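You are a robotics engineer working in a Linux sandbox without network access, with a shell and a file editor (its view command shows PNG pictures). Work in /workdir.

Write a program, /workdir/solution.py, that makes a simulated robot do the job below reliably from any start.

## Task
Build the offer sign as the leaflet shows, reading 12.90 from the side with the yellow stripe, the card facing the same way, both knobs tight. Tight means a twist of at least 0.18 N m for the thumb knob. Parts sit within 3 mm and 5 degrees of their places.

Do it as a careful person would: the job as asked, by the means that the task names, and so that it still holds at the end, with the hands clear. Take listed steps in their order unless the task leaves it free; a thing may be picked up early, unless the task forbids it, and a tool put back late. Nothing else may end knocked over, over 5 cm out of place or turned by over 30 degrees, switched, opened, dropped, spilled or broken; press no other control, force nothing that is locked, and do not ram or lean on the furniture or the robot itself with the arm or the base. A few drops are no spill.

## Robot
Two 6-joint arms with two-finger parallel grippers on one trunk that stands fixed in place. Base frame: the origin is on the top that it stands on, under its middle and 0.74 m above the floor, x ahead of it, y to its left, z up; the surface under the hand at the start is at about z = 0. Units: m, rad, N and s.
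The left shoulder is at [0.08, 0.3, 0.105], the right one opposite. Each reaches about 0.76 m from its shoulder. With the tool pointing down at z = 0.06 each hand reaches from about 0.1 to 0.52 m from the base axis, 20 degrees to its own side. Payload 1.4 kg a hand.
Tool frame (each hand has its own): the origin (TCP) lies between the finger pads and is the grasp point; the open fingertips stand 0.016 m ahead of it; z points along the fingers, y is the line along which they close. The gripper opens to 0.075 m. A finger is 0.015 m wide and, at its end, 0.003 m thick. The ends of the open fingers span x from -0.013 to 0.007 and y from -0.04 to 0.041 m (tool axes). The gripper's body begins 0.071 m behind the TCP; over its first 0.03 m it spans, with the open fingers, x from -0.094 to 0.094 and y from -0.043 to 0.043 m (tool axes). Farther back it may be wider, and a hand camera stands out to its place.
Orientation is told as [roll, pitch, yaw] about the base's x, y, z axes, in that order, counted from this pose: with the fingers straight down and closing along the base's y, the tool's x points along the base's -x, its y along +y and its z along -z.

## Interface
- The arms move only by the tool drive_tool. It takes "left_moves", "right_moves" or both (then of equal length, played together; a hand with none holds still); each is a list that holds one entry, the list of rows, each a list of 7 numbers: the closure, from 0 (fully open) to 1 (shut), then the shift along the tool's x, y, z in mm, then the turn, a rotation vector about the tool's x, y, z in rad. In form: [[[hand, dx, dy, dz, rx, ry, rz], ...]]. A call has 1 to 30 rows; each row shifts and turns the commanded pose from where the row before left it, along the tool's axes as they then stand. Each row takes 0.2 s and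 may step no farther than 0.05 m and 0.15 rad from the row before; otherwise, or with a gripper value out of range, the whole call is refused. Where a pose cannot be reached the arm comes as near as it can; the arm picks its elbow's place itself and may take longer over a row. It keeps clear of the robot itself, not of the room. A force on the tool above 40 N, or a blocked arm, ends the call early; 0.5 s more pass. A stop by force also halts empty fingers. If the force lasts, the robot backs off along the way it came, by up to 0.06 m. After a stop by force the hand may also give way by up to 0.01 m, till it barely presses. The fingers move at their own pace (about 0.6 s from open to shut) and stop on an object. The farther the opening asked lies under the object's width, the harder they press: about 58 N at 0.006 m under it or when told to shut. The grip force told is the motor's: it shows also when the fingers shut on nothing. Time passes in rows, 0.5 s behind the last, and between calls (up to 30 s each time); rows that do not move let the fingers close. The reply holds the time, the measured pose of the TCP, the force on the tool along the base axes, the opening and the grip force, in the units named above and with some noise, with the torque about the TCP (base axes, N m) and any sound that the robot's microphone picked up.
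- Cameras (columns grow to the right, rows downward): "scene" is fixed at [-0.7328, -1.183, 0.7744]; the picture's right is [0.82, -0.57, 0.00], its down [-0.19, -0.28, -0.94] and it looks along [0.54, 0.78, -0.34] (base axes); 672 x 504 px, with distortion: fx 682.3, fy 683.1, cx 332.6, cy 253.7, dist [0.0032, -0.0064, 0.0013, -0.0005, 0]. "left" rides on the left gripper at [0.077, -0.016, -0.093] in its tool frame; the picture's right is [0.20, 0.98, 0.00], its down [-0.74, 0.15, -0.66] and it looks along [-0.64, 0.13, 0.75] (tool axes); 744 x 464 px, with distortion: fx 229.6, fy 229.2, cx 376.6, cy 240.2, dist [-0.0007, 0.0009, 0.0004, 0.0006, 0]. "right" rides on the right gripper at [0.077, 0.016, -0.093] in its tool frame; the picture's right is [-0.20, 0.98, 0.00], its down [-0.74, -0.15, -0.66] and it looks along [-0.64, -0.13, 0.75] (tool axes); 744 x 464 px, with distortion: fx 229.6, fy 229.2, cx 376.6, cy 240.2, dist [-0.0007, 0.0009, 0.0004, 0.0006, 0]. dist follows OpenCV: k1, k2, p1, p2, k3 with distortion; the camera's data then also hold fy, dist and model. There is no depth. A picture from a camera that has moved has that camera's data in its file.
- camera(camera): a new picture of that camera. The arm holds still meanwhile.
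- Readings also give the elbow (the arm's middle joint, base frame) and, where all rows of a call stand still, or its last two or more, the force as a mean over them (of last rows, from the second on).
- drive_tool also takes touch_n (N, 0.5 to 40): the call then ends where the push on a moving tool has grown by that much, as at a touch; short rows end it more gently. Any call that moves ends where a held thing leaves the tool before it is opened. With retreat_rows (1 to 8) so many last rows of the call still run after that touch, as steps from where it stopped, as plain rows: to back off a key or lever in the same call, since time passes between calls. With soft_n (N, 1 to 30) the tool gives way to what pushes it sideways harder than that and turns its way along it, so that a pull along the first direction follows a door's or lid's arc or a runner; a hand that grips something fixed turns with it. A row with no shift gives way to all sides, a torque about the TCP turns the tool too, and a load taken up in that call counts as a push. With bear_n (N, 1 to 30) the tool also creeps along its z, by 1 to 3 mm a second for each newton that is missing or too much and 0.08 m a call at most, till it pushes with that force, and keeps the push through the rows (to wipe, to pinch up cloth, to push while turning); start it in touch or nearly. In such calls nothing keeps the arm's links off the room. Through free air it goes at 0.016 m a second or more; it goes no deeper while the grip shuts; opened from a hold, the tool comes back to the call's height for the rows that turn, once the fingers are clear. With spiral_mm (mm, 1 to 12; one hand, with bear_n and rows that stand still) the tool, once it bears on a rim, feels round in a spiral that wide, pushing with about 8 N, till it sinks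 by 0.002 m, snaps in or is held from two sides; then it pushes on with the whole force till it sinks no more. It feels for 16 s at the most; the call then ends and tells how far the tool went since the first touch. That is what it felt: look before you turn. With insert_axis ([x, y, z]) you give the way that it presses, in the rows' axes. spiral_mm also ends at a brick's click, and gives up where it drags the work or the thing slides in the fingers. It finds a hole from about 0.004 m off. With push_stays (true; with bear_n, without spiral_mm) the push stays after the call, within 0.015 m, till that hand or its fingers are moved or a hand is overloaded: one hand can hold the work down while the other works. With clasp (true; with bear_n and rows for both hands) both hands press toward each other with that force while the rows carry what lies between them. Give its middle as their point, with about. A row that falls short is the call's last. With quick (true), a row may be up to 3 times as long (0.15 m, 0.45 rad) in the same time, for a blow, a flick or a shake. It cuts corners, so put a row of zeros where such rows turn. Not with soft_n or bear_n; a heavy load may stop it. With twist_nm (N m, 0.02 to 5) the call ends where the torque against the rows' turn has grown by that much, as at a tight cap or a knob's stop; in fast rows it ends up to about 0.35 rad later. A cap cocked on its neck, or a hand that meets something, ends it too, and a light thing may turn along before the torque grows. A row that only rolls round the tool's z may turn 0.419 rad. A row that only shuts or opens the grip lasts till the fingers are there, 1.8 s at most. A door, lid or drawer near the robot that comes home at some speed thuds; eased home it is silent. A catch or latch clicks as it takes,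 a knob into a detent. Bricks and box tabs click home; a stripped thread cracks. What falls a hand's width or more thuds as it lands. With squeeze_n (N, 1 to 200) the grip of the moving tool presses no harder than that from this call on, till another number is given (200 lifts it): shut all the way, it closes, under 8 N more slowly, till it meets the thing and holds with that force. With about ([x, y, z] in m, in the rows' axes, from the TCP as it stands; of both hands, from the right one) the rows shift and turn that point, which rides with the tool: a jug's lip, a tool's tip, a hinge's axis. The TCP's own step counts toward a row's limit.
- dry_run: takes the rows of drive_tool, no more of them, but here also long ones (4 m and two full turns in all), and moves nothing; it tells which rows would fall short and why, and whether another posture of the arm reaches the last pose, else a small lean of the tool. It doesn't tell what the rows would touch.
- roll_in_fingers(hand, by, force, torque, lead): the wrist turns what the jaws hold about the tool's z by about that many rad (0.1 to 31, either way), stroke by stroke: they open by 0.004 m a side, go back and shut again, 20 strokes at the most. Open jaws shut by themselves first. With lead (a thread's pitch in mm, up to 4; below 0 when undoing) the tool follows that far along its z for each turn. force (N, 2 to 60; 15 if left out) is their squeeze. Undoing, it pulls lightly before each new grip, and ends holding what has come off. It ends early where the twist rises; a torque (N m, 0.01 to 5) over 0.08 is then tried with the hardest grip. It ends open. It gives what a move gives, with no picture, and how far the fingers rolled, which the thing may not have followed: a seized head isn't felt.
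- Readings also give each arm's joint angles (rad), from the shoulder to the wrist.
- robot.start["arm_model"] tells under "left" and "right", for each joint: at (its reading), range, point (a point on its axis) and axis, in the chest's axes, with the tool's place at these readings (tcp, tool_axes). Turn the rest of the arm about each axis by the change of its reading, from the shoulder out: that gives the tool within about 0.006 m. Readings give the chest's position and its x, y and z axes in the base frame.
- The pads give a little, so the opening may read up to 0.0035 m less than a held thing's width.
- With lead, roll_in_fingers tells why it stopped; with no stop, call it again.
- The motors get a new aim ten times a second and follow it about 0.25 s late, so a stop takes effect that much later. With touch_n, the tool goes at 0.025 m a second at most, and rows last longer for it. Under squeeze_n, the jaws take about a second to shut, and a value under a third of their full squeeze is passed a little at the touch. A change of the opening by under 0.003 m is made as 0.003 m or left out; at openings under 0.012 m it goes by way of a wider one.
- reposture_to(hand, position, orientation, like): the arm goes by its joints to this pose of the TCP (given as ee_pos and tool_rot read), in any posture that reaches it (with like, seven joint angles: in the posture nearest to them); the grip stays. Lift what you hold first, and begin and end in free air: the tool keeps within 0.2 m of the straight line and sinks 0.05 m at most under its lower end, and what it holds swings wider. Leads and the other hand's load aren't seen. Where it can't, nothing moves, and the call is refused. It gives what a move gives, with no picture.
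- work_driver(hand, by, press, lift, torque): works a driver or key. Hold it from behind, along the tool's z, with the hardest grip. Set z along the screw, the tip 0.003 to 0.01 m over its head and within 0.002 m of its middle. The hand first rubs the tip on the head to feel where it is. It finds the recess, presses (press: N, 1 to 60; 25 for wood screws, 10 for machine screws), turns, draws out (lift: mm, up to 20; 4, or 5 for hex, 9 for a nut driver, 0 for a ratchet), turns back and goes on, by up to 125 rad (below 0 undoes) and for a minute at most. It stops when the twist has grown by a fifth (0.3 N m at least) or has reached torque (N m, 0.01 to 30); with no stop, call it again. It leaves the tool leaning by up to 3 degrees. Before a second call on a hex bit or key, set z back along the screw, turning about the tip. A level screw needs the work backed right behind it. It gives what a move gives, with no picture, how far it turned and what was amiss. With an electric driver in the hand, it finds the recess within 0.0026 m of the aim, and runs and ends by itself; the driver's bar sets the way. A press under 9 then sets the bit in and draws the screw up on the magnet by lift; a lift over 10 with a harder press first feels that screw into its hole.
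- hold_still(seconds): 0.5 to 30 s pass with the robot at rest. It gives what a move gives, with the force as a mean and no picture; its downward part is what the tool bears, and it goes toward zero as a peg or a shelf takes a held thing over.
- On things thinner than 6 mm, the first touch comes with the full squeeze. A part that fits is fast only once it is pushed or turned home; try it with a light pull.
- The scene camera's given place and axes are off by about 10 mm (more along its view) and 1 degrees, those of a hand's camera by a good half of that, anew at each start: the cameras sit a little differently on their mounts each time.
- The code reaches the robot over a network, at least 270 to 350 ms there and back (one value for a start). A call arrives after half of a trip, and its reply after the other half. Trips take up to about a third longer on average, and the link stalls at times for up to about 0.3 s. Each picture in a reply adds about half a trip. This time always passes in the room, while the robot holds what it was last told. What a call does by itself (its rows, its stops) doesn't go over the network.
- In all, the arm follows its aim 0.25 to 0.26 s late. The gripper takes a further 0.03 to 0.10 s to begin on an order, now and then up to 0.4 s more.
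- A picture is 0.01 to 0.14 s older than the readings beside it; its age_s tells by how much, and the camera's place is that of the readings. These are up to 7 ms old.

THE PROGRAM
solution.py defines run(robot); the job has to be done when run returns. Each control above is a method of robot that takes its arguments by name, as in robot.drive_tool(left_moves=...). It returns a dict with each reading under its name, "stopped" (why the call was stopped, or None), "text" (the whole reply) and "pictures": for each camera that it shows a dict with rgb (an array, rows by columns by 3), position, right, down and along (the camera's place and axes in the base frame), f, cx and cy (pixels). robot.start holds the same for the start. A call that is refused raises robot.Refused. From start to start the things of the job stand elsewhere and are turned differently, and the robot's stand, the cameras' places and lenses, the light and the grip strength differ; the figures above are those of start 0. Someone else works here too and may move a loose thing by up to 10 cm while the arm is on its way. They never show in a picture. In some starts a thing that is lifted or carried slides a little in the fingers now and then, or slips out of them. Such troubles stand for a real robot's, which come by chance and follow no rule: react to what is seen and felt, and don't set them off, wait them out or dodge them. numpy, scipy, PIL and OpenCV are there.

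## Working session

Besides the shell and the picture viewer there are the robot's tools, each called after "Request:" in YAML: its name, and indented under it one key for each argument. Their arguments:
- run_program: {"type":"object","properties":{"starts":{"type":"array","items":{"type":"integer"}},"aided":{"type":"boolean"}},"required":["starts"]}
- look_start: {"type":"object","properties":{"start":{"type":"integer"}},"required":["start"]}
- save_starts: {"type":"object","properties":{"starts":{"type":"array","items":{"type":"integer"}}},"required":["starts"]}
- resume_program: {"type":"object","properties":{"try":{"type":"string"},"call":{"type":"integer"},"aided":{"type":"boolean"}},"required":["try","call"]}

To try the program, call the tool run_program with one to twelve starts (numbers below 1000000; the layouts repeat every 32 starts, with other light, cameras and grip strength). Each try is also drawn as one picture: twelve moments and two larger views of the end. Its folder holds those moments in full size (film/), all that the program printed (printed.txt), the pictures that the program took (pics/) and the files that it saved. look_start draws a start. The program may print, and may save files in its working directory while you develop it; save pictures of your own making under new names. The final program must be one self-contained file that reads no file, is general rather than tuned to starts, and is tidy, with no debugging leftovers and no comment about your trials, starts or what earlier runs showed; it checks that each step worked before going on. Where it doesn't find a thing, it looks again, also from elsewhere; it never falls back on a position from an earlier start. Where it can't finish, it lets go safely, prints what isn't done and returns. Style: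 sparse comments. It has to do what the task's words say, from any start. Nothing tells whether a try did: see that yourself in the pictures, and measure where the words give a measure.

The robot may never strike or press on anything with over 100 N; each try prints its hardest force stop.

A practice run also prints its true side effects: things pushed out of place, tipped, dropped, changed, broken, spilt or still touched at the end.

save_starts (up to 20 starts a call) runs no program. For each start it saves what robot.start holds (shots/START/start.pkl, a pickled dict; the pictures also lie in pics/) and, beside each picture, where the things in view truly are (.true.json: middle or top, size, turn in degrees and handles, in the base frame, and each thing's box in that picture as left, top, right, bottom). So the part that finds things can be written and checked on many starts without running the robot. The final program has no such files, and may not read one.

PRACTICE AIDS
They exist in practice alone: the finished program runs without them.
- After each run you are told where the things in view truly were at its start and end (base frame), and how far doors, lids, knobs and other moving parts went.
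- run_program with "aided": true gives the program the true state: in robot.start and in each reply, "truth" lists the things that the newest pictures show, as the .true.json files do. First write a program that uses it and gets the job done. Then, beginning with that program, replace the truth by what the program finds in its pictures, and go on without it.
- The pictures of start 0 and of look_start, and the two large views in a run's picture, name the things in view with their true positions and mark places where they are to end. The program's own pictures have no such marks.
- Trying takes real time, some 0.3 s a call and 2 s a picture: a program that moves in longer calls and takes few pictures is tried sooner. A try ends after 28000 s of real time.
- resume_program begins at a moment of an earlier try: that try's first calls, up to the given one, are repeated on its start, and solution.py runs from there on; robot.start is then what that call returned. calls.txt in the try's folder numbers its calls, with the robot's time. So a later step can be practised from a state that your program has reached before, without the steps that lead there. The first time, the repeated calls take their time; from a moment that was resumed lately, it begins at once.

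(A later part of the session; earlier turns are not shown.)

```bash
cd /workdir && cat src/g_sight.py src/h_plan.py src/i_drive.py
```

```text
# ---------------------------------------------------------------- finding things

UPRIGHT = np.eye(3)[None]


class Sight(Belief):
    """Finds things in pictures and feeds what it measures to the filter."""

    def boxes(self, skip=()):
        return FIXTURES + [box for thing in self.known() if thing not in skip for box in thing.boxes()]

    def open_view(self, picture, skip=()):
        """1 where neither the robot nor a known thing is in the picture."""
        view, back = picture.free.copy(), inv(picture.pose())
        for T, half in self.boxes(skip):
            corners = apply(back @ T, grid([-1, 1], [-1, 1], [-1, 1]) * (half + 0.001))
            if corners[:, 2].min() > 0.02:
                cv2.fillConvexPoly(view, cv2.convexHull(picture.pixels(corners).round().astype(np.int32)), 0)
        for centre, radius in zip(apply(back, picture.balls[:, :3]), picture.balls[:, 3]):
            if centre[2] > 0.06:
                size = radius * picture.focal[0] * norm(centre) / centre[2] ** 2
                cv2.circle(view, picture.pixels(centre).round().astype(int).tolist(), int(size) + 1, 0, -1)
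        return view

    def track(self, picture, thing, start=None, need=0.55):
        """Measure a thing where it is expected. Gives the share of its edges found, None if it is hidden."""
        J, prior = self.seen_from(picture, thing), thing.pose()
        cov = J @ self.cov @ J.T
        T, boxes = prior if start is None else start, self.boxes([thing])
        outline = Outline(picture, thing.shape, T, boxes)
        if len(outline.points) < 10 or outline.shown < 0.2:
            return None
        moves = outline.project(T)[2]
        near = cov
        if norm(moves @ root(cov)).max() > 5 and thing.shape.colour != METAL:
            view, precision = self.open_view(picture, [thing]), np.linalg.inv(cov + 1e-12 * np.eye(6))

            def score(poses):
                fits, shown = colour_match(picture, thing.shape, poses, view)
                steps = between(prior, poses)
                return fits * ramp(shown, 0, 0.4) - 0.004 * (steps @ precision * steps).sum(1)

            scatter = RNG.normal(size=(600, 6)) * RNG.uniform(0, 1.3, (600, 1)) @ root(cov).T
            T = climb(score, nudged(T, scatter), root(cov), (0.4, 0.25, 0.15, 0.1, 0.06))[0]
            near = np.linalg.inv(precision + moves.T @ moves / len(moves) / 2.0 ** 2)
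            outline = Outline(picture, thing.shape, T, boxes)
            if len(outline.points) < 10:
                return None
        T, information, pull, support = outline.refine(outline.search(T, near), prior, cov)
        surprise = pull @ np.linalg.pinv(information + information @ cov @ information, 1e-9) @ pull
        if surprise > 40:
            return 0.0
        if support >= need:
            self.correct(J, information, pull)
        return support

    def take_in(self, picture, things=None):
        self.wander(picture.arm, picture.q)
        return {thing: self.track(picture, thing) for thing in things or self.known()}

    def learn_lens(self, picture):
        """Find where the camera sits from a picture of the open fingers against a blurred room."""
        fingers = self.add("fingers", open_fingers(picture.arm.side))
        self.put(fingers, np.eye(4), np.zeros(6), picture.arm)
        picture.free = np.ones_like(picture.free)
        for _ in range(12):
            found = self.track(picture, fingers, need=0.8)
            if found and found >= 0.8:
                break
        self.things.remove(fingers)
        return found

    def from_above(self, shape, pictures, views, height, centre, radius, cell):
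        """The shape's colour on a level plane, as all pictures show it together."""
        steps = np.arange(-radius, radius, cell)
        points = np.stack(np.broadcast_arrays(centre[0] + steps[:, None], centre[1] + steps, height), -1)
        total, weights = np.zeros((2, len(steps), len(steps)), np.float32)
        for picture, view in zip(pictures, views):
            seen = apply(inv(picture.pose()), points)
            u = picture.pixels(seen)
            weight = picture.lookup(view, u) / norm(seen) ** 3
            total += weight * picture.lookup(picture.colours[shape.colour], u)
            weights += weight
        return points, total / (weights + 0.5), (weights > 0).astype(np.float32)

    def polish(self, shape, poses, pictures, views):
        """The pose near the given ones that the pictures' colours bear out best, and its score."""
        merit = [colour_match(picture, shape, poses, view)[1].mean()
                 / norm(pos(picture.pose()) - pos(poses).mean(0)) for picture, view in zip(pictures, views)]
        chosen = np.argsort(merit)[::-1][:5]

        def score(poses):
            fits, shown = np.moveaxis([colour_match(pictures[k], shape, poses, views[k]) for k in chosen], 1, 0)
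            return (fits * shown).sum(0) / (shown.sum(0) + 0.15)

        step = np.diag([0.005, 0.005, 0, 0, 0, min(0.008 / shape.size.max(), 0.2)])
        return climb(score, poses, step, (1.5, 1, 0.5, 0.3), keep=6)

    def hunt(self, shape, pictures, allowed, centre, radius, turns=UPRIGHT, tries=6):
        """Poses on the table at which the pictures show a shape, with their scores."""
        views, cell, seeds = [self.open_view(picture) for picture in pictures], 0.004, []
        for rest in shape.resting(turns):
            size = abs(axes(rest)) @ shape.size
            points, plan, covered = self.from_above(shape, pictures, views, 0.7 * size[2], centre, radius, cell)
            yaws = np.arange(0, np.pi, 0.09 if size.max() > 0.1 else 0.4)
            responses = np.array([footprint_response(plan, covered, size, yaw, cell) for yaw in yaws])
            best = responses.max(0) * allowed(points)
            peaks = np.argwhere((best > 0.1) & (best == cv2.dilate(best, np.ones((9, 9), np.uint8))))
            seeds += [(best[i, j], frame(points[i, j] * [1, 1, 0], rot(2, yaws[responses[:, i, j].argmax()])) @ rest)
                      for i, j in peaks]
        spins = rot(2, np.arange(0, 2 * np.pi, np.pi if shape.size.max() > 0.1 else np.pi / 8))
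        return [self.polish(shape, frame(pos(seed), spins @ axes(seed)), pictures, views)
                for _, seed in sorted(seeds, key=lambda seed: -seed[0])[:tries]]

    def nearest_views(self, T, pictures, count):
        """The pictures that show a place from nearest."""
        def merit(picture):
            return in_sight(picture, apply(T, 0.01 * np.eye(3)), FIXTURES).mean() / norm(pos(picture.pose()) - pos(T))
        return sorted(pictures, key=merit, reverse=True)[:count]

    def support(self, thing, T, pictures):
        """The share of a thing's edges that the pictures would show if it stood at T."""
        self.put(thing, T)
        shares = [self.track(picture, thing, need=np.inf) for picture in self.nearest_views(T, pictures, 4)]
        thing.T = None
        return np.mean([share for share in shares if share is not None] or 0)

    def settle_on(self, thing, T, pictures, spread=ON_TABLE):
        self.put(thing, T, spread)
        for picture in self.nearest_views(T, pictures, 6):
            self.take_in(picture, [thing])

    def find_base(self, picture):
        """The base by its yellow stripe, in one picture of a camera whose place is only roughly known."""
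        count, labels = cv2.connectedComponents(((picture.colours[YELLOW] > 0.5) * picture.free).astype(np.uint8))
        best = None, 0
        for label in range(1, count):
            spots = picture.on_plane(np.argwhere(labels == label)[:, ::-1], 0.012)[:, :2]
            if len(spots) < 80 or not np.isfinite(spots).all() or spots[:, 0].mean() > 0.47:
                continue
            middle = spots.mean(0)
            spread, directions = np.linalg.eigh(np.cov(spots.T))
            width, length = np.sqrt(12 * spread)
            if 0.09 < length < 0.15 and 0.01 < width < 0.026:
                yaws = np.arctan2(*directions[::-1, 1]) + np.array([0, np.pi])
                poses = frame(np.r_[middle, 0], rot(2, yaws)) @ frame((0, 0.0343, 0.018))
                hit = climb(lambda T: np.prod(colour_match(picture, BASE, T, picture.free), 0), poses,
                            np.diag([0.005, 0.005, 0.008, 0.03, 0.03, 0.04]), (1, 1, 0.6, 0.35, 0.2))
                if hit[1] > best[1] and abs(wrap(yaw_of(hit[0]) + QUARTER)) < 1.4:
                    best = hit
        return best


def footprint_response(plan, covered, size, yaw, cell):
    """How much a rectangle at each place of a plan stands out from the strip around it."""
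    half = int(norm(size[:2]) / 2 / cell) + 5
    steps = np.arange(-half, half + 1) * cell
    local = abs(np.stack(np.broadcast_arrays(steps[:, None], steps), -1) @ rot(2, yaw)[:2, :2])
    outside = (local - size[:2] / 2).max(-1)
    means = []
    for region in (outside < 0, (outside > 0.004) & (outside < 0.014)):
        kernel = (region / region.sum()).astype(np.float32)
        share = cv2.filter2D(covered, -1, kernel)
        means.append(cv2.filter2D(plan, -1, kernel) / np.maximum(share, 0.05))
    return (means[0] - means[1]) * ramp(share, 0.2, 0.6)
# ---------------------------------------------------------------- keeping clear

# The walls and the neighbouring kit, and what is assumed until the table has been looked over,
# all in the frame of the sign's base.
SURROUNDINGS = [block((-2, 2), (0.48, 1.5), (-0.1, 1)), block((-2, -0.87), (-1, 1), (-0.1, 1)),
                block((0.585, 1.6), (-0.08, 0.5), (-0.1, 0.08)), block((0.75, 1.6), (0.2, 0.5), (-0.1, 0.27))]
UNSEEN = [block((-0.8, 0.8), (-0.12, 0.5), (-0.1, 0.165)), block((-0.3, 0.8), (0.26, 0.5), (-0.1, 0.26))]
LEVERS = np.array([0.4, 0.4, 0.35, 0.22, 0.2, 0.13])
ROOMY = 0.035
PARK = np.array([1.0, -0.45, 1.4, 1.3, 0, 0])


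def mirrored(arm, q):
    """A posture of the left arm, as this arm takes it."""
    return q * [arm.side, 1, 1, 1, arm.side, arm.side]


def gaps_to_boxes(centres, radii, boxes):
    """How far each ball stays from all boxes, up to ROOMY."""
    points, radii = centres.reshape(-1, 3), np.broadcast_to(radii, centres.shape[:-1]).ravel()
    order, gaps = np.argsort(points[:, 2] - radii), np.full(len(points), ROOMY)
    points, radii = points[order], radii[order]
    lowest, reach = points[:, 2] - radii - ROOMY, radii.max() + ROOMY
    low, high = points.min(0) - reach, points.max(0) + reach
    for T, half in boxes:
        extent = abs(axes(T)) @ half
        if (pos(T) + extent > low).all() and (pos(T) - extent < high).all():
            n = np.searchsorted(lowest, T[2, 3] + extent[2])
            outside = abs((points[:n] - pos(T)) @ axes(T)) - half
            depth = np.minimum(np.maximum(np.maximum(outside[:, 0], outside[:, 1]), outside[:, 2]), 0)
            gaps[:n] = np.minimum(gaps[:n], norm(np.maximum(outside, 0)) + depth - radii[:n])
    return gaps[np.argsort(order)].reshape(centres.shape[:-1])


def gaps_to_balls(centres, radii, others, other_radii):
    square = ((centres ** 2).sum(-1)[..., None] + (others ** 2).sum(-1)[..., None, :]
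              - 2 * centres @ others.swapaxes(-1, -2))
    return (np.sqrt(np.maximum(square, 0)) - other_radii).min(-1) - radii


def posture_pool(arm, count):
    q = RNG.uniform([-2, -0.9, 0.5, -1.2, -1.3, -1.95], [2, 1.6, 2.7, 1.47, 1.3, 1.95], (10 * count, 6))
    tool = shifted(chain(q)[2], arm.home)
    useful = (tool[:, 2, 3] > 0.06) & (tool[:, 2, 3] < 0.42) & (tool[:, 2, 2] < -0.2) & (tool[:, 0, 3] > 0)
    return q[useful][:count]


class Planner(Sight):
    """Works out postures and paths that keep the arms clear of everything known."""

    def __init__(self):
        super().__init__()
        self.base = self.add("base", BASE)
        self.surveyed = False
        self.pools = {arm: posture_pool(arm, 25000) for arm in self.arms}
        self.windows = {}

    def other(self, arm):
        return self.arms[arm is self.arms[0]]

    def obstacles(self, skip=()):
        if self.base.T is None:
            return FIXTURES
        room = SURROUNDINGS if self.surveyed else SURROUNDINGS + UNSEEN
        return self.boxes(skip) + [(self.base.T @ T, half) for T, half in room]

    def clearance(self, arm, q, gap, boxes, load=None, working=False, alone=False):
        """The narrowest gap for each posture; load is a carried thing's points in the tool's frame.

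        At work the fingers' gaps count for more than they are. Alone, the other arm is taken to be parked.
        """
        if not len(q):
            return np.zeros(0)
        centres, radii = arm.balls(q, gap)
        fingers = 2 * len(FINGER)
        radii = radii + np.r_[np.zeros(fingers + len(PALM)), np.full(LIMB_BALLS, 0.006)]
        upper, upper_radii = centres[:, -LIMB_BALLS:][:, :4], radii[-LIMB_BALLS:][:4]
        hand = np.arange(len(radii) - LIMB_BALLS)
        if load is not None:
            centres = np.concatenate([apply(arm.tool(q), load), centres], 1)
            radii, hand = np.r_[np.zeros(len(load)), radii], np.arange(len(hand) + len(load))
        rest = np.r_[hand, len(hand) + np.arange(2, LIMB_BALLS)]
        around, below = gaps_to_boxes(centres[:, rest], radii[rest], boxes), centres[:, rest, 2] - radii[rest]
        if working:
            around[:, :fingers] *= 2.2
            below[:, :fingers] *= 6
        gaps = np.minimum(np.minimum(around, below).min(1),
                          gaps_to_balls(centres[:, hand[::3]], radii[hand[::3]], upper, upper_radii).min(1))
        other = self.other(arm)
        balls, sizes = other.balls(mirrored(other, PARK) if alone else other.q, other.gap)
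        near = ((centres > balls.min(0) - 0.14) & (centres < balls.max(0) + 0.14)).all(-1).any(1)
        if near.any():
            kept = np.r_[0:fingers:4, fingers:len(sizes)]
            balls, sizes = balls[kept], sizes[kept]
            if other.held and not alone:
                carried = apply(other.tool(), self.load_of(other))[::2]
                balls, sizes = np.vstack([balls, carried]), np.r_[sizes, np.zeros(len(carried))]
            gaps[near] = np.minimum(gaps[near], gaps_to_balls(centres[near], radii, balls, sizes).min(1) - 0.015)
        return gaps

    def load_of(self, arm):
        return apply(arm.held.T, arm.held.shape.rim) if arm.held else None

    def route(self, arm, goal):
        """Corners of a joint path from the arm's posture to goal, found by growing a tree from either end."""
        boxes, load, ends = self.obstacles([arm.held]), self.load_of(arm), np.array([arm.goal, goal])
        levers = LEVERS + (0 if load is None else norm(load).max() / 2)
        clear = partial(self.clearance, arm, gap=max(arm.gap, FULL_GAP * (1 - arm.closure)), boxes=boxes, load=load)
        if not within_limits(goal, 0):
            raise Trouble(f"out of the {arm.name} arm's reach")
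        room = clear(ends)

        def lengths(a, b):
            return norm((a[:, None] - b) * levers)

        def free_share(a, b):
            counts = (norm((b - a) * levers) / 0.012).astype(int) + 2
            which = np.repeat(np.arange(len(b)), counts)
            t = np.concatenate([np.arange(1, count + 1) / count for count in counts])
            q = b[which] + (1 - t[:, None]) * (a - b)[which]
            blocked = clear(q) < np.minimum((room + 0.15 * lengths(q, ends)).min(1) - 0.002, margin)
            shares = np.ones(len(b))
            np.minimum.at(shares, which[blocked], (t - 1 / counts[which])[blocked])
            return shares

        def straightened(path):
            path, corners = np.array(path), []
            while len(path) > 1:
                path = path[1 + max(np.flatnonzero(free_share(path[0], path[1:]) == 1), default=0):]
                corners.append(path[0])
            return corners

        trees = [[[end]] for end in ends]
        for attempt in range(200):
            margin, side = np.interp(attempt, [8, 70], [0.028, 0.012]), attempt % 2
            nodes, others = (np.array([path[-1] for path in trees[k]]) for k in (side, 1 - side))
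            gaps = lengths(nodes[-30:], others)
            k = gaps.min(1).argsort()[:6]
            pairs = np.c_[k + len(nodes) - len(gaps), gaps.argmin(1)[k]]
            for a, b in pairs[free_share(nodes[pairs[:, 0]], others[pairs[:, 1]]) == 1][:1]:
                return straightened((trees[side][a] + trees[1 - side][b][::-1])[::1 - 2 * side])
            origins = nodes[RNG.integers(len(nodes), size=24)]
            tools, steps = arm.tool(origins[:8]), RNG.uniform(0, 0.08, (2, 8, 1))
            targets = np.vstack([arm.solve(shifted(tools, steps[0] * EZ - steps[1] * tools[:, :3, 2])),
                                 origins[8:] + 0.35 * RNG.normal(size=(16, 6)), RNG.choice(self.pools[arm], 6),
                                 mirrored(arm, PARK)])
            targets = targets[within_limits(targets)]
            gaps = lengths(targets, nodes)
            parents = gaps.argmin(1)
            steps = (targets - nodes[parents]) * np.minimum(0.15 / (gaps.min(1) + 1e-6), 1)[:, None]
            shares = free_share(nodes[parents], nodes[parents] + steps)
            trees[side] += [trees[side][k] + [nodes[k] + share * step]
                            for k, share, step in zip(parents, shares, steps) if share > 0.3]
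        raise Trouble(f"no free way for the {arm.name} arm")

    def viewpoint(self, arm, points, merit, skip=(), taboo=()):
        """The posture from which the arm's camera sees points best, and its worth; taboo are further boxes.

        merit turns what shows (postures by points) and the rays from the points to the camera into a worth.
        """
        pool, picture = self.pools[arm], self.windows[arm]
        cameras = arm.tool(pool) @ arm.lens()
        shown = picture.lookup(picture.window, picture.pixels(apply(inv(cameras), points)))
        rays = pos(cameras)[:, None] - points
        effort = 0.06 * norm((pool - arm.goal) * LEVERS)
        best = np.argsort(effort - merit(shown, rays, pool))[:1500]
        boxes = self.obstacles([arm.held]) + list(taboo)
        best = best[self.clearance(arm, pool[best], FULL_GAP, boxes, self.load_of(arm)) > 0.03]
        if not len(best):
            return arm.goal, -np.inf
        best, boxes, other = best[:80], self.boxes([*skip, arm.held]), self.other(arm)
        own, sizes = arm.balls(pool[best], FULL_GAP)
        for k, centres in zip(best, own):
            balls = np.vstack([np.c_[centres, sizes][-LIMB_BALLS:], np.column_stack(other.balls(other.q, other.gap))])
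            eye = pos(cameras[k])
            shown[k] *= ~(behind(eye, points, boxes, 0.001) | behind_balls(eye, points, balls))
        worth = merit(shown[best], rays[best], pool[best]) - effort[best]
        return pool[best[worth.argmax()]], worth.max()
# ---------------------------------------------------------------- driving

class Driver:
    """Sends joint paths as rows, leading each joint by the lag that its friction causes."""

    def __init__(self, robot, arms):
        self.robot, self.arms = robot, arms
        self.take(robot.start)
        self.tool_from_camera = {arm: inv(camera_told(robot.start["pictures"][arm.name]))
                                 @ pose_told(robot.start, arm.name) for arm in arms}

    def take(self, reply):
        for arm in self.arms:
            arm.read(reply)
        return reply

    def picture(self, arm):
        shot = self.robot.camera(camera=arm.name)["pictures"][arm.name]
        arm.read_pose(camera_told(shot) @ self.tool_from_camera[arm])
        return Picture(arm, self.arms, shot)

    def anchor(self, arm, q):
        """Rows only add to the commanded pose; this sets it outright."""
        T = shifted(chain(q)[2], arm.home)
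        like = np.insert(q * [-arm.side, 1, 1, 1, arm.side, arm.side] + [0, 0, 0, 0, np.pi / 2, 0], 2, 0)
        angles = Rotation.from_matrix(axes(T) @ DOWN).as_euler("xyz")
        try:
            self.take(self.robot.reposture_to(hand=arm.name, position=pos(T).tolist(),
                                              orientation=angles.tolist(), like=like.tolist()))
        except self.robot.Refused:
            q = arm.q
        arm.aim, arm.goal, arm.lean = q.copy(), arm.q.copy(), np.zeros(6)

    def send(self, arm, aims, rest=2, **options):
        rows = []
        for aim in np.clip([*aims] + [aims[-1]] * rest, LOW + 0.004, HIGH - 0.004):
            for count in itertools.count(1):
                poses = chain(np.linspace(arm.aim, aim, count + 1))[2]
                steps = inv(poses[:-1]) @ poses[1:]
                turns = log_rot(axes(steps))
                if norm(pos(steps)).max() < 0.049 and norm(turns).max() < 0.148:
                    break
            rows += np.c_[np.full(count, arm.closure), pos(steps) / MM, turns].round(9).tolist()
            arm.aim = aim
        for part in np.array_split(rows, -(-len(rows) // 30)):
            reply = self.take(self.robot.drive_tool(**{arm.name + "_moves": [part.tolist()]}, **options))
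            if reply["stopped"]:
                self.anchor(arm, arm.q)
                raise Trouble(f"the {arm.name} arm stopped: {reply['stopped']}")

    def follow(self, arm, goals, push=None, rest=2):
        """Take the joints through goals. With push, a lead for their aims, the hand is meant to touch."""
        aims, start = [], arm.q
        busy = abs(np.array(goals) - start).max(0) > 0.0015
        for goal in goals:
            step = goal - arm.goal
            arm.lean = busy * np.where(abs(step) > 1e-4, np.sign(step), arm.lean)
            arm.way = np.clip(arm.way + busy * step / 0.002, -1, 1)
            aims.append(self.neutral(arm, goal) + arm.lean * arm.lag)
            arm.goal = goal
        self.send(arm, np.array(aims) + (0 if push is None else push), rest)
        beyond = (pos(chain(arm.q)[2]) - pos(chain(arm.goal)[2]))[2] < 0
        if push is None or beyond and not np.any(push):
            miss = np.clip(arm.goal - arm.q, -0.012, 0.012) * abs(arm.lean) * (abs(arm.q - start) > 0.002)
            arm.bias = np.clip(arm.bias + 0.4 * miss, -0.02, 0.02)
            arm.lag = np.clip(arm.lag + 0.25 * miss * arm.lean, 0.5 * FRICTION_LAG, 1.8 * FRICTION_LAG)
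        arm.goal = arm.q.copy()

    def travel(self, arm, corners):
        goals, last = [], arm.goal
        for corner in corners:
            poses = chain(np.linspace(last, corner, 9))[2]
            steps = between(poses[:-1], poses[1:])
            count = 3 + int(8 * max(norm(steps[:, :3]).max() / 0.04, norm(steps[:, 3:]).max() / 0.13))
            pace = np.minimum(np.minimum(np.arange(count), np.arange(count)[::-1]) * 0.45 + 0.25, 1)
            goals += list(last + (corner - last) * (pace.cumsum() / pace.sum())[:, None])
            last = corner
        self.follow(arm, goals)

    def rise(self, arm):
        """Straight up from wherever the hand is, pitching it only as far as the wrist needs."""
        T = chain(arm.q)[2]
        pitches = exp_rot(np.arange(0, 1.2, 0.03)[:, None] * -chain(arm.q)[1][1])
        goals = []
        for lift in np.arange(0.02, max(0.245 - T[2, 3], 0.03), 0.02):
            q = joint_angles(frame(pos(T) + lift * EZ, pitches @ axes(T)))
            goals += list(q[within_limits(q)][:1])
        self.anchor(arm, goals[0] if goals else arm.q)
        if goals:
            self.follow(arm, goals)

    def reach(self, arm, poses):
        """Joint goals that take the tool through poses."""
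        way = np.clip(arm.way + (arm.solve(poses[-1], arm.way) - arm.q) / 0.002, -1, 1)
        goals = arm.solve(np.array(poses), way)
        if not within_limits(goals, -0.01).all():
            raise Trouble(f"out of the {arm.name} arm's reach")
        return goals

    def line(self, arm, T, pace=0.004, push=None):
        """Straight to T, at so many metres a row."""
        start = arm.tool()
        step = between(start, T)
        count = int(max(norm(step[:3]), norm(step[3:]) / 8) / pace) + 2
        self.follow(arm, self.reach(arm, nudged(start, step * np.linspace(0, 1, count + 1)[1:, None])), push)

    def lead(self, arm, q, force, point):
        """How far the aims must lead for the hand to push with force at a point of the tool's frame."""
        return arm.jacobian(q).T @ np.r_[force, np.cross(apply(arm.tool(q), point), force)] / STIFFNESS

    def neutral(self, arm, q):
        """The aim that would hold the arm at q if its joints had no friction."""
        return q + arm.bias + (self.lead(arm, q, arm.held.shape.weight * EZ, pos(arm.held.T)) if arm.held else 0)

    def settle(self, arm, T, points, tolerance, tries=6):
        """Jog sticking joints with short pulses till points of the tool lie as they would at T."""
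        extra = np.full(6, 0.005)
        for _ in range(tries):
            if norm(apply(arm.tool(), points) - apply(T, points)).max() < tolerance:
                return True
            goal, start = self.reach(arm, [T])[0], arm.q
            way = np.sign(goal - start) * (abs(goal - start) > [0.001, 0.001, 0.001, 0.0015, 0.0015, 0.002])
            self.send(arm, self.neutral(arm, goal) + np.outer([1, 0], way * (arm.lag + extra)), rest=1)
            share = (arm.q - start) * way / np.maximum(abs(goal - start), 1e-4)
            extra += abs(way) * np.select([share < 0.3, share > 1.6], [0.003, -0.003], 0)
            arm.way = np.clip(arm.way + (arm.q - start) / 0.002, -1, 1)
            arm.goal, arm.lean = arm.q.copy(), np.zeros(6)
        return False

    def grip(self, arm, gap, squeeze=200):
        arm.closure, arm.lean = float(np.clip(1 - gap / FULL_GAP, 0, 1)), np.zeros(6)
        self.send(arm, [self.neutral(arm, arm.q)], rest=4 if gap else 8, squeeze_n=squeeze)
        arm.goal = arm.q.copy()
```

```bash
cd /workdir && cat src/j_survey.py src/k_grasp.py
```

```text
# ---------------------------------------------------------------- looking the table over

# Postures of the left arm, high and close to its shoulder, for use before anything is known.
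FIRST_LOOKS = np.array([[0.35, -0.55, 1.5, 1.43, 0.2, -1.8], [-0.1, -0.5, 1.5, 1.43, 0.5, -1.85],
                        [-0.6, -0.3, 1.25, 1.44, -0.12, 1.6], [0, -0.4, 1.45, 1.43, -0.5, 1.6],
                        [0.45, -0.55, 1.5, 1.43, -0.5, 1.6], [1.2, -0.5, 1.63, 1.3, -0.59, 1.58]])
BENCH = block((-0.62, 0.53), (-0.27, 0.47), (-1, 1))
IN_HOLDER = {CARD: [(0, 0.024, 0.031)], POST: [(-0.03, -0.02, 0.079), (0.03, -0.02, 0.079)]}


class Surveyor(Planner):
    """Moves the cameras about to find the parts and to calibrate the arms on them."""

    def __init__(self, robot):
        super().__init__()
        self.drive, self.pictures = Driver(robot, self.arms), []
        self.holder, self.leaflet = self.add("holder", HOLDER), self.add("leaflet", LEAFLET)
        self.card, self.posts = self.add("card", CARD), [self.add("post", POST) for _ in range(2)]
        self.rails = [self.add("tile rail", TILE_RAIL), self.add("card rail", CARD_RAIL), self.add("top rail", TOP_RAIL)]
        self.tiles = [self.add("tile", TILES["2"]) for _ in TILES]
        self.knobs = [self.add("knob", KNOB) for _ in range(2)]

    def go(self, arm, q):
        self.drive.travel(arm, self.route(arm, q))

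    def park(self, arm):
        if abs(arm.q - mirrored(arm, PARK)).max() > 0.06:
            self.go(arm, mirrored(arm, PARK))

    def snap(self, arm):
        self.pictures = self.pictures[-35:] + [self.drive.picture(arm)]
        return self.pictures[-1]

    def look(self, arm, things=None):
        return self.take_in(self.snap(arm), things)

    def on_bench(self, points):
        T, half = BENCH
        return (abs(apply(inv(self.base.T @ T), points.reshape(-1, 3))) < half).all(1).reshape(points.shape[:-1])

    def first_looks(self):
        for arm in self.arms:
            self.drive.rise(arm)
            self.park(arm)
        for arm in self.arms:
            for q in mirrored(arm, FIRST_LOOKS):
                self.go(arm, q)
                self.snap(arm)
            blurred = copy.copy(self.pictures[-1])
            blurred.rgb = np.median([picture.rgb for picture in self.pictures[-len(FIRST_LOOKS):]], 0)
            self.learn_lens(blurred)
            self.windows[arm] = self.pictures[-1]
            self.park(arm)

    def place_base(self):
        T, score, picture = max(((*self.find_base(picture), picture) for picture in self.pictures),
                                key=lambda hit: hit[1])
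        if score < 0.6:
            raise Trouble("the base is not to be seen")
        self.put(self.base, frame(pos(T) * [1, 1, 0] + 0.018 * EZ, rot(2, yaw_of(T))), [0.03, 0.03, 0, 0, 0, 0.1])
        self.wander(picture.arm, picture.q)
        self.track(picture, self.base, start=T, need=0.4)

    def calibrate(self, arm):
        """Look at the base from several sides."""
        points = apply(self.base.T, grid([-0.13, -0.06, 0, 0.06, 0.13], [-0.048, 0.048], [0]))
        used, found = [], 0

        def merit(shown, rays, q):
            middle = rays.mean(1)
            fresh = np.prod([ramp(norm(q - other), 0.3, 1.8) for other in used], 0)
            return shown.mean(1) ** 2 * ramp(norm(middle), 0.8, 0.25) * ramp(unit(middle)[:, 2], 0.2, 0.6) * fresh

        while found < 3 and len(used) < 6:
            used.append(self.viewpoint(arm, points, merit, [self.base])[0])
            self.go(arm, used[-1])
            found += (self.look(arm, [self.base])[self.base] or 0) > 0.55
        self.park(arm)

    def cover(self, centre, radius, times):
        """Take pictures till every spot of the bench within radius has shown well, so many times."""
        steps = np.arange(-radius, radius, min(radius / 4, 0.055))
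        points = np.c_[centre[:2] + grid(steps, steps), np.full(len(steps) ** 2, 0.015)]
        points = points[self.on_bench(points) & (norm(points[:, :2] - centre[:2]) < radius)
                        & (np.minimum(*(norm(points - arm.home) for arm in self.arms)) < 0.8)]
        wanted = np.full(len(points), float(times))

        def quality(shown, rays):
            return shown * ramp(norm(rays), 0.7, 0.35) * ramp(unit(rays)[..., 2], 0.25, 0.55)

        def merit(shown, rays, q):
            fresh = np.prod([ramp(norm(q - other), 0.1, 0.8) for other in used], 0)
            return 3 * fresh * np.minimum(quality(shown, rays), wanted).mean(1)

        taken = []
        for arm in sorted(self.arms, key=lambda arm: norm(arm.home - centre)):
            used = []
            while len(used) < 9 and wanted.mean() > 0.03:
                q, worth = self.viewpoint(arm, points, merit)
                if worth < 0.1:
                    break
                used.append(q)
                self.go(arm, q)
                self.look(arm)
                taken.append(self.pictures[-1])
                shown = in_sight(taken[-1], points, self.boxes())
                wanted = np.maximum(wanted - quality(shown, pos(taken[-1].pose()) - points), 0)
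            self.park(arm)
        return taken

    def assign(self, things, shapes, pictures, centre, radius, turns=UPRIGHT):
        """Give the things that are not placed yet the best of the hits for these shapes."""
        missing, hits = [thing for thing in things if thing.T is None], []
        for shape in shapes if missing else ():
            missing[0].shape = shape
            for T, score in self.hunt(shape, pictures, self.on_bench, centre, radius, turns, len(missing) + 4):
                if score > 0.45 and gaps_to_boxes(apply(T, shape.rim), 0, self.boxes()).min() > -0.002:
                    hits.append((score * self.support(missing[0], T, pictures), T, shape))
        placed = []
        for score, T, shape in sorted(hits, key=lambda hit: -hit[0]):
            print("hit", things[0].name, np.round(pos(T), 3), round(score, 2))
            if score > 0.45 and missing and all(norm(pos(T) - pos(other.T)) > 0.025 for other in placed):
                placed.append(missing.pop(0))
                placed[-1].shape = shape
                self.settle_on(placed[-1], T, pictures)

    def place_leaflet(self, pictures):
        spots = grid(np.arange(-0.3, 0.5, 0.03), np.arange(0.2, 0.4, 0.03), [-0.018])
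        poses = self.base.T @ frame(spots) @ LEAFLET.resting(LEAFLET_LEAN)
        T, score = self.polish(LEAFLET, poses, pictures, [self.open_view(picture) for picture in pictures])
        print("leaflet", score)
        if score > 0.25:
            self.settle_on(self.leaflet, T, pictures, [0.01, 0.01, 0.002, 0.01, 0.01, 0.05])

    def fill_holder(self, things, pictures):
        """Place the card and the posts in the holder; the card tells which way round that stands."""
        views = [self.open_view(picture) for picture in pictures]
        if self.card in things:
            ways = [self.holder.T @ frame(R=rot(2, turn)) for turn in (0, np.pi)]
            hits = [self.polish(CARD, way @ frame(IN_HOLDER[CARD][0], rot(2, np.array([0, np.pi]))), pictures, views)
                    for way in ways]
            scores = [score * self.support(self.card, T, pictures) for T, score in hits]
            best = np.argmax(scores)
            print("card", scores)
            self.holder.T = ways[best]
            turn = 0 if hits[best][0][:3, 0] @ ways[best][:3, 0] > 0 else np.pi
            self.settle_on(self.card, ways[best] @ frame(IN_HOLDER[CARD][0], rot(2, turn)), pictures, STANDING)
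        for post, place in zip(self.posts, IN_HOLDER[POST]):
            if post in things:
                self.settle_on(post, self.holder.T @ frame(place), pictures, STANDING)

    def survey(self):
        self.first_looks()
        self.place_base()
        for arm in self.arms:
            self.calibrate(arm)
        centre = pos(self.base.T @ BENCH[0])
        for _ in range(3):
            self.cover(centre, 0.7, 2)
            pictures = self.pictures[2 * len(FIRST_LOOKS):]
            if self.leaflet.T is None:
                self.place_leaflet(pictures)
            self.assign([self.holder], [HOLDER], pictures, centre, 0.65)
            if self.holder.T is not None and self.card.T is None:
                self.fill_holder([self.card, *self.posts], pictures)
            for rail in self.rails:
                self.assign([rail], [rail.shape], pictures, centre, 0.65)
            self.assign(self.tiles, [TILES[mark] for mark in ".19"], pictures, centre, 0.65)
            self.assign(self.knobs, [KNOB], pictures, centre, 0.65)
            if len(self.known()) == len(self.things):
                break
        self.surveyed = True
# ---------------------------------------------------------------- choosing a grasp

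TIP = np.array([0, 0, 0.016])
PAD = grid(np.linspace(-0.006, 0.006, 4), [0], np.linspace(0, 0.015, 5))
OPENING, TIGHTEST = 0.012, 0.005


class Grasps:
    """Poses of the tool in a part's frame, with the width between the fingers and a cost for each."""

    def __init__(self, shape):
        found = []
        for face, (across, centre, half, tips) in enumerate(self.faces(shape)):
            spins = across @ rot(1, np.radians(np.arange(0, 360, 7.5))) @ DOWN
            turns = np.concatenate([spins, spins @ rot(2, np.pi)])
            for tip in centre + tips @ across.T:
                tools = frame(tip - turned(turns, TIP), turns)
                share = (abs((apply(tools, PAD) - centre) @ across) <= half).all(-1).mean(1)
                found += [(tools[k], 2 * half[1], 0.8 * (1 - share[k]) + 2.5 * norm(tip), 100 * face + k)
                          for k in np.flatnonzero(share > 0.4)]
        poses, widths, costs, kinds = map(np.array, zip(*found))
        boxes = [(frame(box[:3]), box[3:]) for box in shape.boxes]
        palm = np.vstack([PALM, PALM * [1, -1, 1, 1]])
        fits = gaps_to_boxes(apply(poses, palm[:, :3]), palm[:, 3], boxes).min(1) > 0.008
        self.poses, self.widths, self.costs, self.kinds = poses[fits], widths[fits], costs[fits], kinds[fits]

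    def various(self, costs, count):
        """The cheapest grasps that differ in their direction."""
        order = np.argsort(costs)[:np.isfinite(costs).sum()]
        return order[np.sort(np.unique(self.kinds[order], return_index=True)[1])][:count]

    @staticmethod
    def faces(shape):
        """Pairs of faces to pinch: their axes (y across), centre, half size and places for the fingertips."""
        centre, half = shape.boxes[0, :3], shape.boxes[0, 3:]
        if shape is KNOB:
            for across in rot(2, np.arange(12) * np.pi / 12):
                yield across, np.zeros(3), shape.size / 2, grid([0], [0], [-0.003, -0.006])
        elif shape is POST:
            for across in rot(2, np.array([0, QUARTER])):
                yield across, centre, half, grid([-0.004, 0, 0.004], [0], np.arange(-0.025, 0.062, 0.017))
        elif shape is CARD:
            yield np.eye(3), centre, half, grid(np.arange(-4, 5) * 0.017, [0], [0.017, 0.004, -0.01])
        elif shape.size[0] > 0.1:
            yield np.eye(3), centre, half, grid(np.linspace(-0.11, 0.11, 21), [0], np.array([3.2, 5, 7]) * MM - half[2])
        else:
            heights = [-0.012, -0.002, 0.007, 0.013]
            yield np.eye(3), centre, half, grid(spaced(2 * half[0], 0.009, 1), [0], heights)
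            yield rot(2, QUARTER), centre, half[[1, 0, 2]], grid([-0.003, 0, 0.003], [0], heights)


@cache
def grasps_of(shape):
    return Grasps(shape)


Plan = namedtuple("Plan", "cost arm grasp width seat")
LIFT = np.array([0.028 * EZ, 0 * EZ])
RESTS = np.concatenate([rot(0, np.arange(4) * QUARTER), rot(1, np.array([QUARTER, -QUARTER]))])


class Seat:
    """Where a part is let go, in the frame of what bears it, and the offsets by which it gets there."""

    def __init__(self, bearer, local, path=LIFT, cost=0, final=True):
        self.bearer, self.local, self.path, self.cost, self.final = bearer, local, np.array(path), cost, final

    def poses(self):
        return self.bearer.T @ shifted(self.local, self.path)


def lifted(T):
    return np.array([shifted(T, lift) for lift in LIFT])


class Grasper(Surveyor):
    """Finds grasps that serve both where a part is and where it has to go."""

    def hold_costs(self, arm, thing, path, among=slice(None)):
        """What it costs to hold a thing with each of the grasps all along a path; inf if it can't be."""
        grasps, boxes = grasps_of(thing.shape), self.obstacles([thing])
        tools = path[..., None, :, :] @ grasps.poses[among]
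        widths = np.broadcast_to(grasps.widths[among], tools.shape[1:-2]).ravel()
        stages = tools.reshape(len(path), -1, 4, 4)
        costs = np.where(stages[0, :, 2, 2] > 0.05, np.inf, 0)
        for stage in stages:
            left = np.flatnonzero(costs < np.inf)
            costs[left[~within_limits(arm.solve(stage[left]))]] = np.inf
        for stage, opening in [(stages[-1], OPENING)] + [(stage, 0) for stage in stages]:
            left = np.flatnonzero(costs < np.inf)
            q = arm.solve(stage[left])
            room = self.clearance(arm, q, widths[left] + opening, boxes, working=True, alone=True)
            slack = np.minimum(np.minimum(q - LOW, HIGH - q).min(1), (q[:, 2] - ELBOW_BEND - 0.15) / 2)
            far = ramp(norm(pos(stage[left])[:, :2] - arm.home[:2]), 0.3, 0.7)
            cost = 1.5 * ramp(room, 0.02, TIGHTEST) ** 2 + ramp(slack, 0.25, 0.04) ** 2 + 0.6 * far
            costs[left] = np.where(room > TIGHTEST, np.maximum(costs[left], cost), np.inf)
        return costs.reshape(tools.shape[1:-2])

    def way_out(self, arm, thing, T, tool, gap, alone=True):
        """A tool pose clear of a thing at T, with a free straight way to it from the given one."""
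        boxes = self.obstacles([thing]) + thing.boxes(T)
        along, back = tool[:3, 0], -tool[:3, 2]
        clearance = partial(self.clearance, arm, gap=gap, boxes=boxes, alone=alone)
        least = min(TIGHTEST, clearance(arm.solve(tool[None]), working=True)[0] - 0.001)
        best = None, 0.007
        for way in (unit(EZ + back), back, EZ, unit(back + along), unit(back - along), along, -along):
            poses = shifted(tool, np.arange(1, 9)[:, None] * 0.01 * way)
            q = arm.solve(poses)
            count = np.cumprod(within_limits(q, 0.02)).sum()
            count = np.cumprod(clearance(q[:count], working=True) > least).sum()
            for pose, room in zip(poses, clearance(q[:count])):
                if room > best[1] + 0.001:
                    best = pose, room
                if room > 0.018:
                    return pose
        return best[0]

    def best_plan(self, thing, options):
        """The cheapest of (cost, arm, grasp's index, seat) whose approach and retreat are free too."""
        grasps = grasps_of(thing.shape)
        for cost, arm, k, seat in sorted(options, key=lambda option: option[0])[:60]:
            grasp, width = grasps.poses[k], grasps.widths[k]
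            if cost < np.inf and all(self.way_out(arm, thing, T, T @ grasp, width + OPENING) is not None
                                     for T in (thing.T, seat.poses()[-1])):
                return Plan(cost, arm, grasp, width, seat)
        return None

    def free_spots(self, thing, turns):
        """Poses in which a thing can be set down on the table, clear of all else."""
        places = grid(np.arange(0.08, 0.62, 0.035), np.arange(-0.7, 0.7, 0.035), [0])
        places = places[self.on_bench(places) & (np.minimum(*(norm(places - arm.home) for arm in self.arms)) < 0.5)]
        rests = thing.shape.resting(turns)[RNG.integers(len(turns), size=2500)]
        poses = frame(places[RNG.integers(len(places), size=2500)], rot(2, RNG.uniform(0, 2 * np.pi, 2500))) @ rests
        room = gaps_to_boxes(apply(poses, thing.shape.rim), 0, self.obstacles([thing])).min(1)
        return poses[room > 0.022][:500]

    def plan(self, thing, seats):
        """A plan that takes a thing to one of seats, or else one that sets it down to be grasped anew."""
        grasps = grasps_of(thing.shape)
        fetch = {arm: grasps.costs + self.hold_costs(arm, thing, lifted(thing.T)) for arm in self.arms}
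        bring = {arm: np.array([seat.cost + self.hold_costs(arm, thing, seat.poses()) for seat in seats])
                 for arm in self.arms}
        totals = {arm: fetch[arm] + bring[arm].min(0) for arm in self.arms}
        direct = self.best_plan(thing, [(totals[arm][k], arm, k, seats[bring[arm][:, k].argmin()])
                                        for arm in self.arms for k in np.argsort(totals[arm])[:60]])
        floor = min((grasps.costs + costs).min() for costs in bring.values())
        if thing.shape in IN_HOLDER and thing.T[2, 2] > 0.9 or direct and direct.cost < floor + 1.3:
            return direct
        spots = self.free_spots(thing, UPRIGHT)
        onward = np.full(len(spots), np.inf)
        for arm in self.arms:
            costs = grasps.costs + bring[arm].min(0)
            among = grasps.various(costs, 10)
            ways = costs[among] + self.hold_costs(arm, thing, lifted(spots), among)
            onward = np.minimum(onward, ways.min(1, initial=np.inf))
        handy = np.argsort(onward)[:min(60, np.isfinite(onward).sum())]
        options = self.set_down_options(thing, fetch, spots[handy], 2 * onward[handy])
        if direct:
            return self.best_plan(thing, [o for o in options if o[0] + 0.5 < 2 * direct.cost]) or direct
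        plan = self.best_plan(thing, options)
        if plan is None and len(handy):
            spots, goal = self.free_spots(thing, RESTS if thing.T[2, 2] < 0.9 else UPRIGHT)[:200], spots[handy[0]]
            plan = self.best_plan(thing, self.set_down_options(
                thing, fetch, spots, 6 * norm(pos(spots) - pos(goal)) + 3 * (1 - spots[:, 2, 2])))
        return plan

    def set_down_options(self, thing, fetch, spots, costs):
        seats, options = [Seat(self.base, inv(self.base.T) @ spot, final=False) for spot in spots], []
        for arm in self.arms:
            among = grasps_of(thing.shape).various(fetch[arm], 50)
            totals = costs[:, None] + fetch[arm][among] + self.hold_costs(arm, thing, lifted(spots), among)
            options += [(totals[i, k], arm, among[k], seats[i]) for i, k in np.argwhere(totals < np.inf)]
        return options
```

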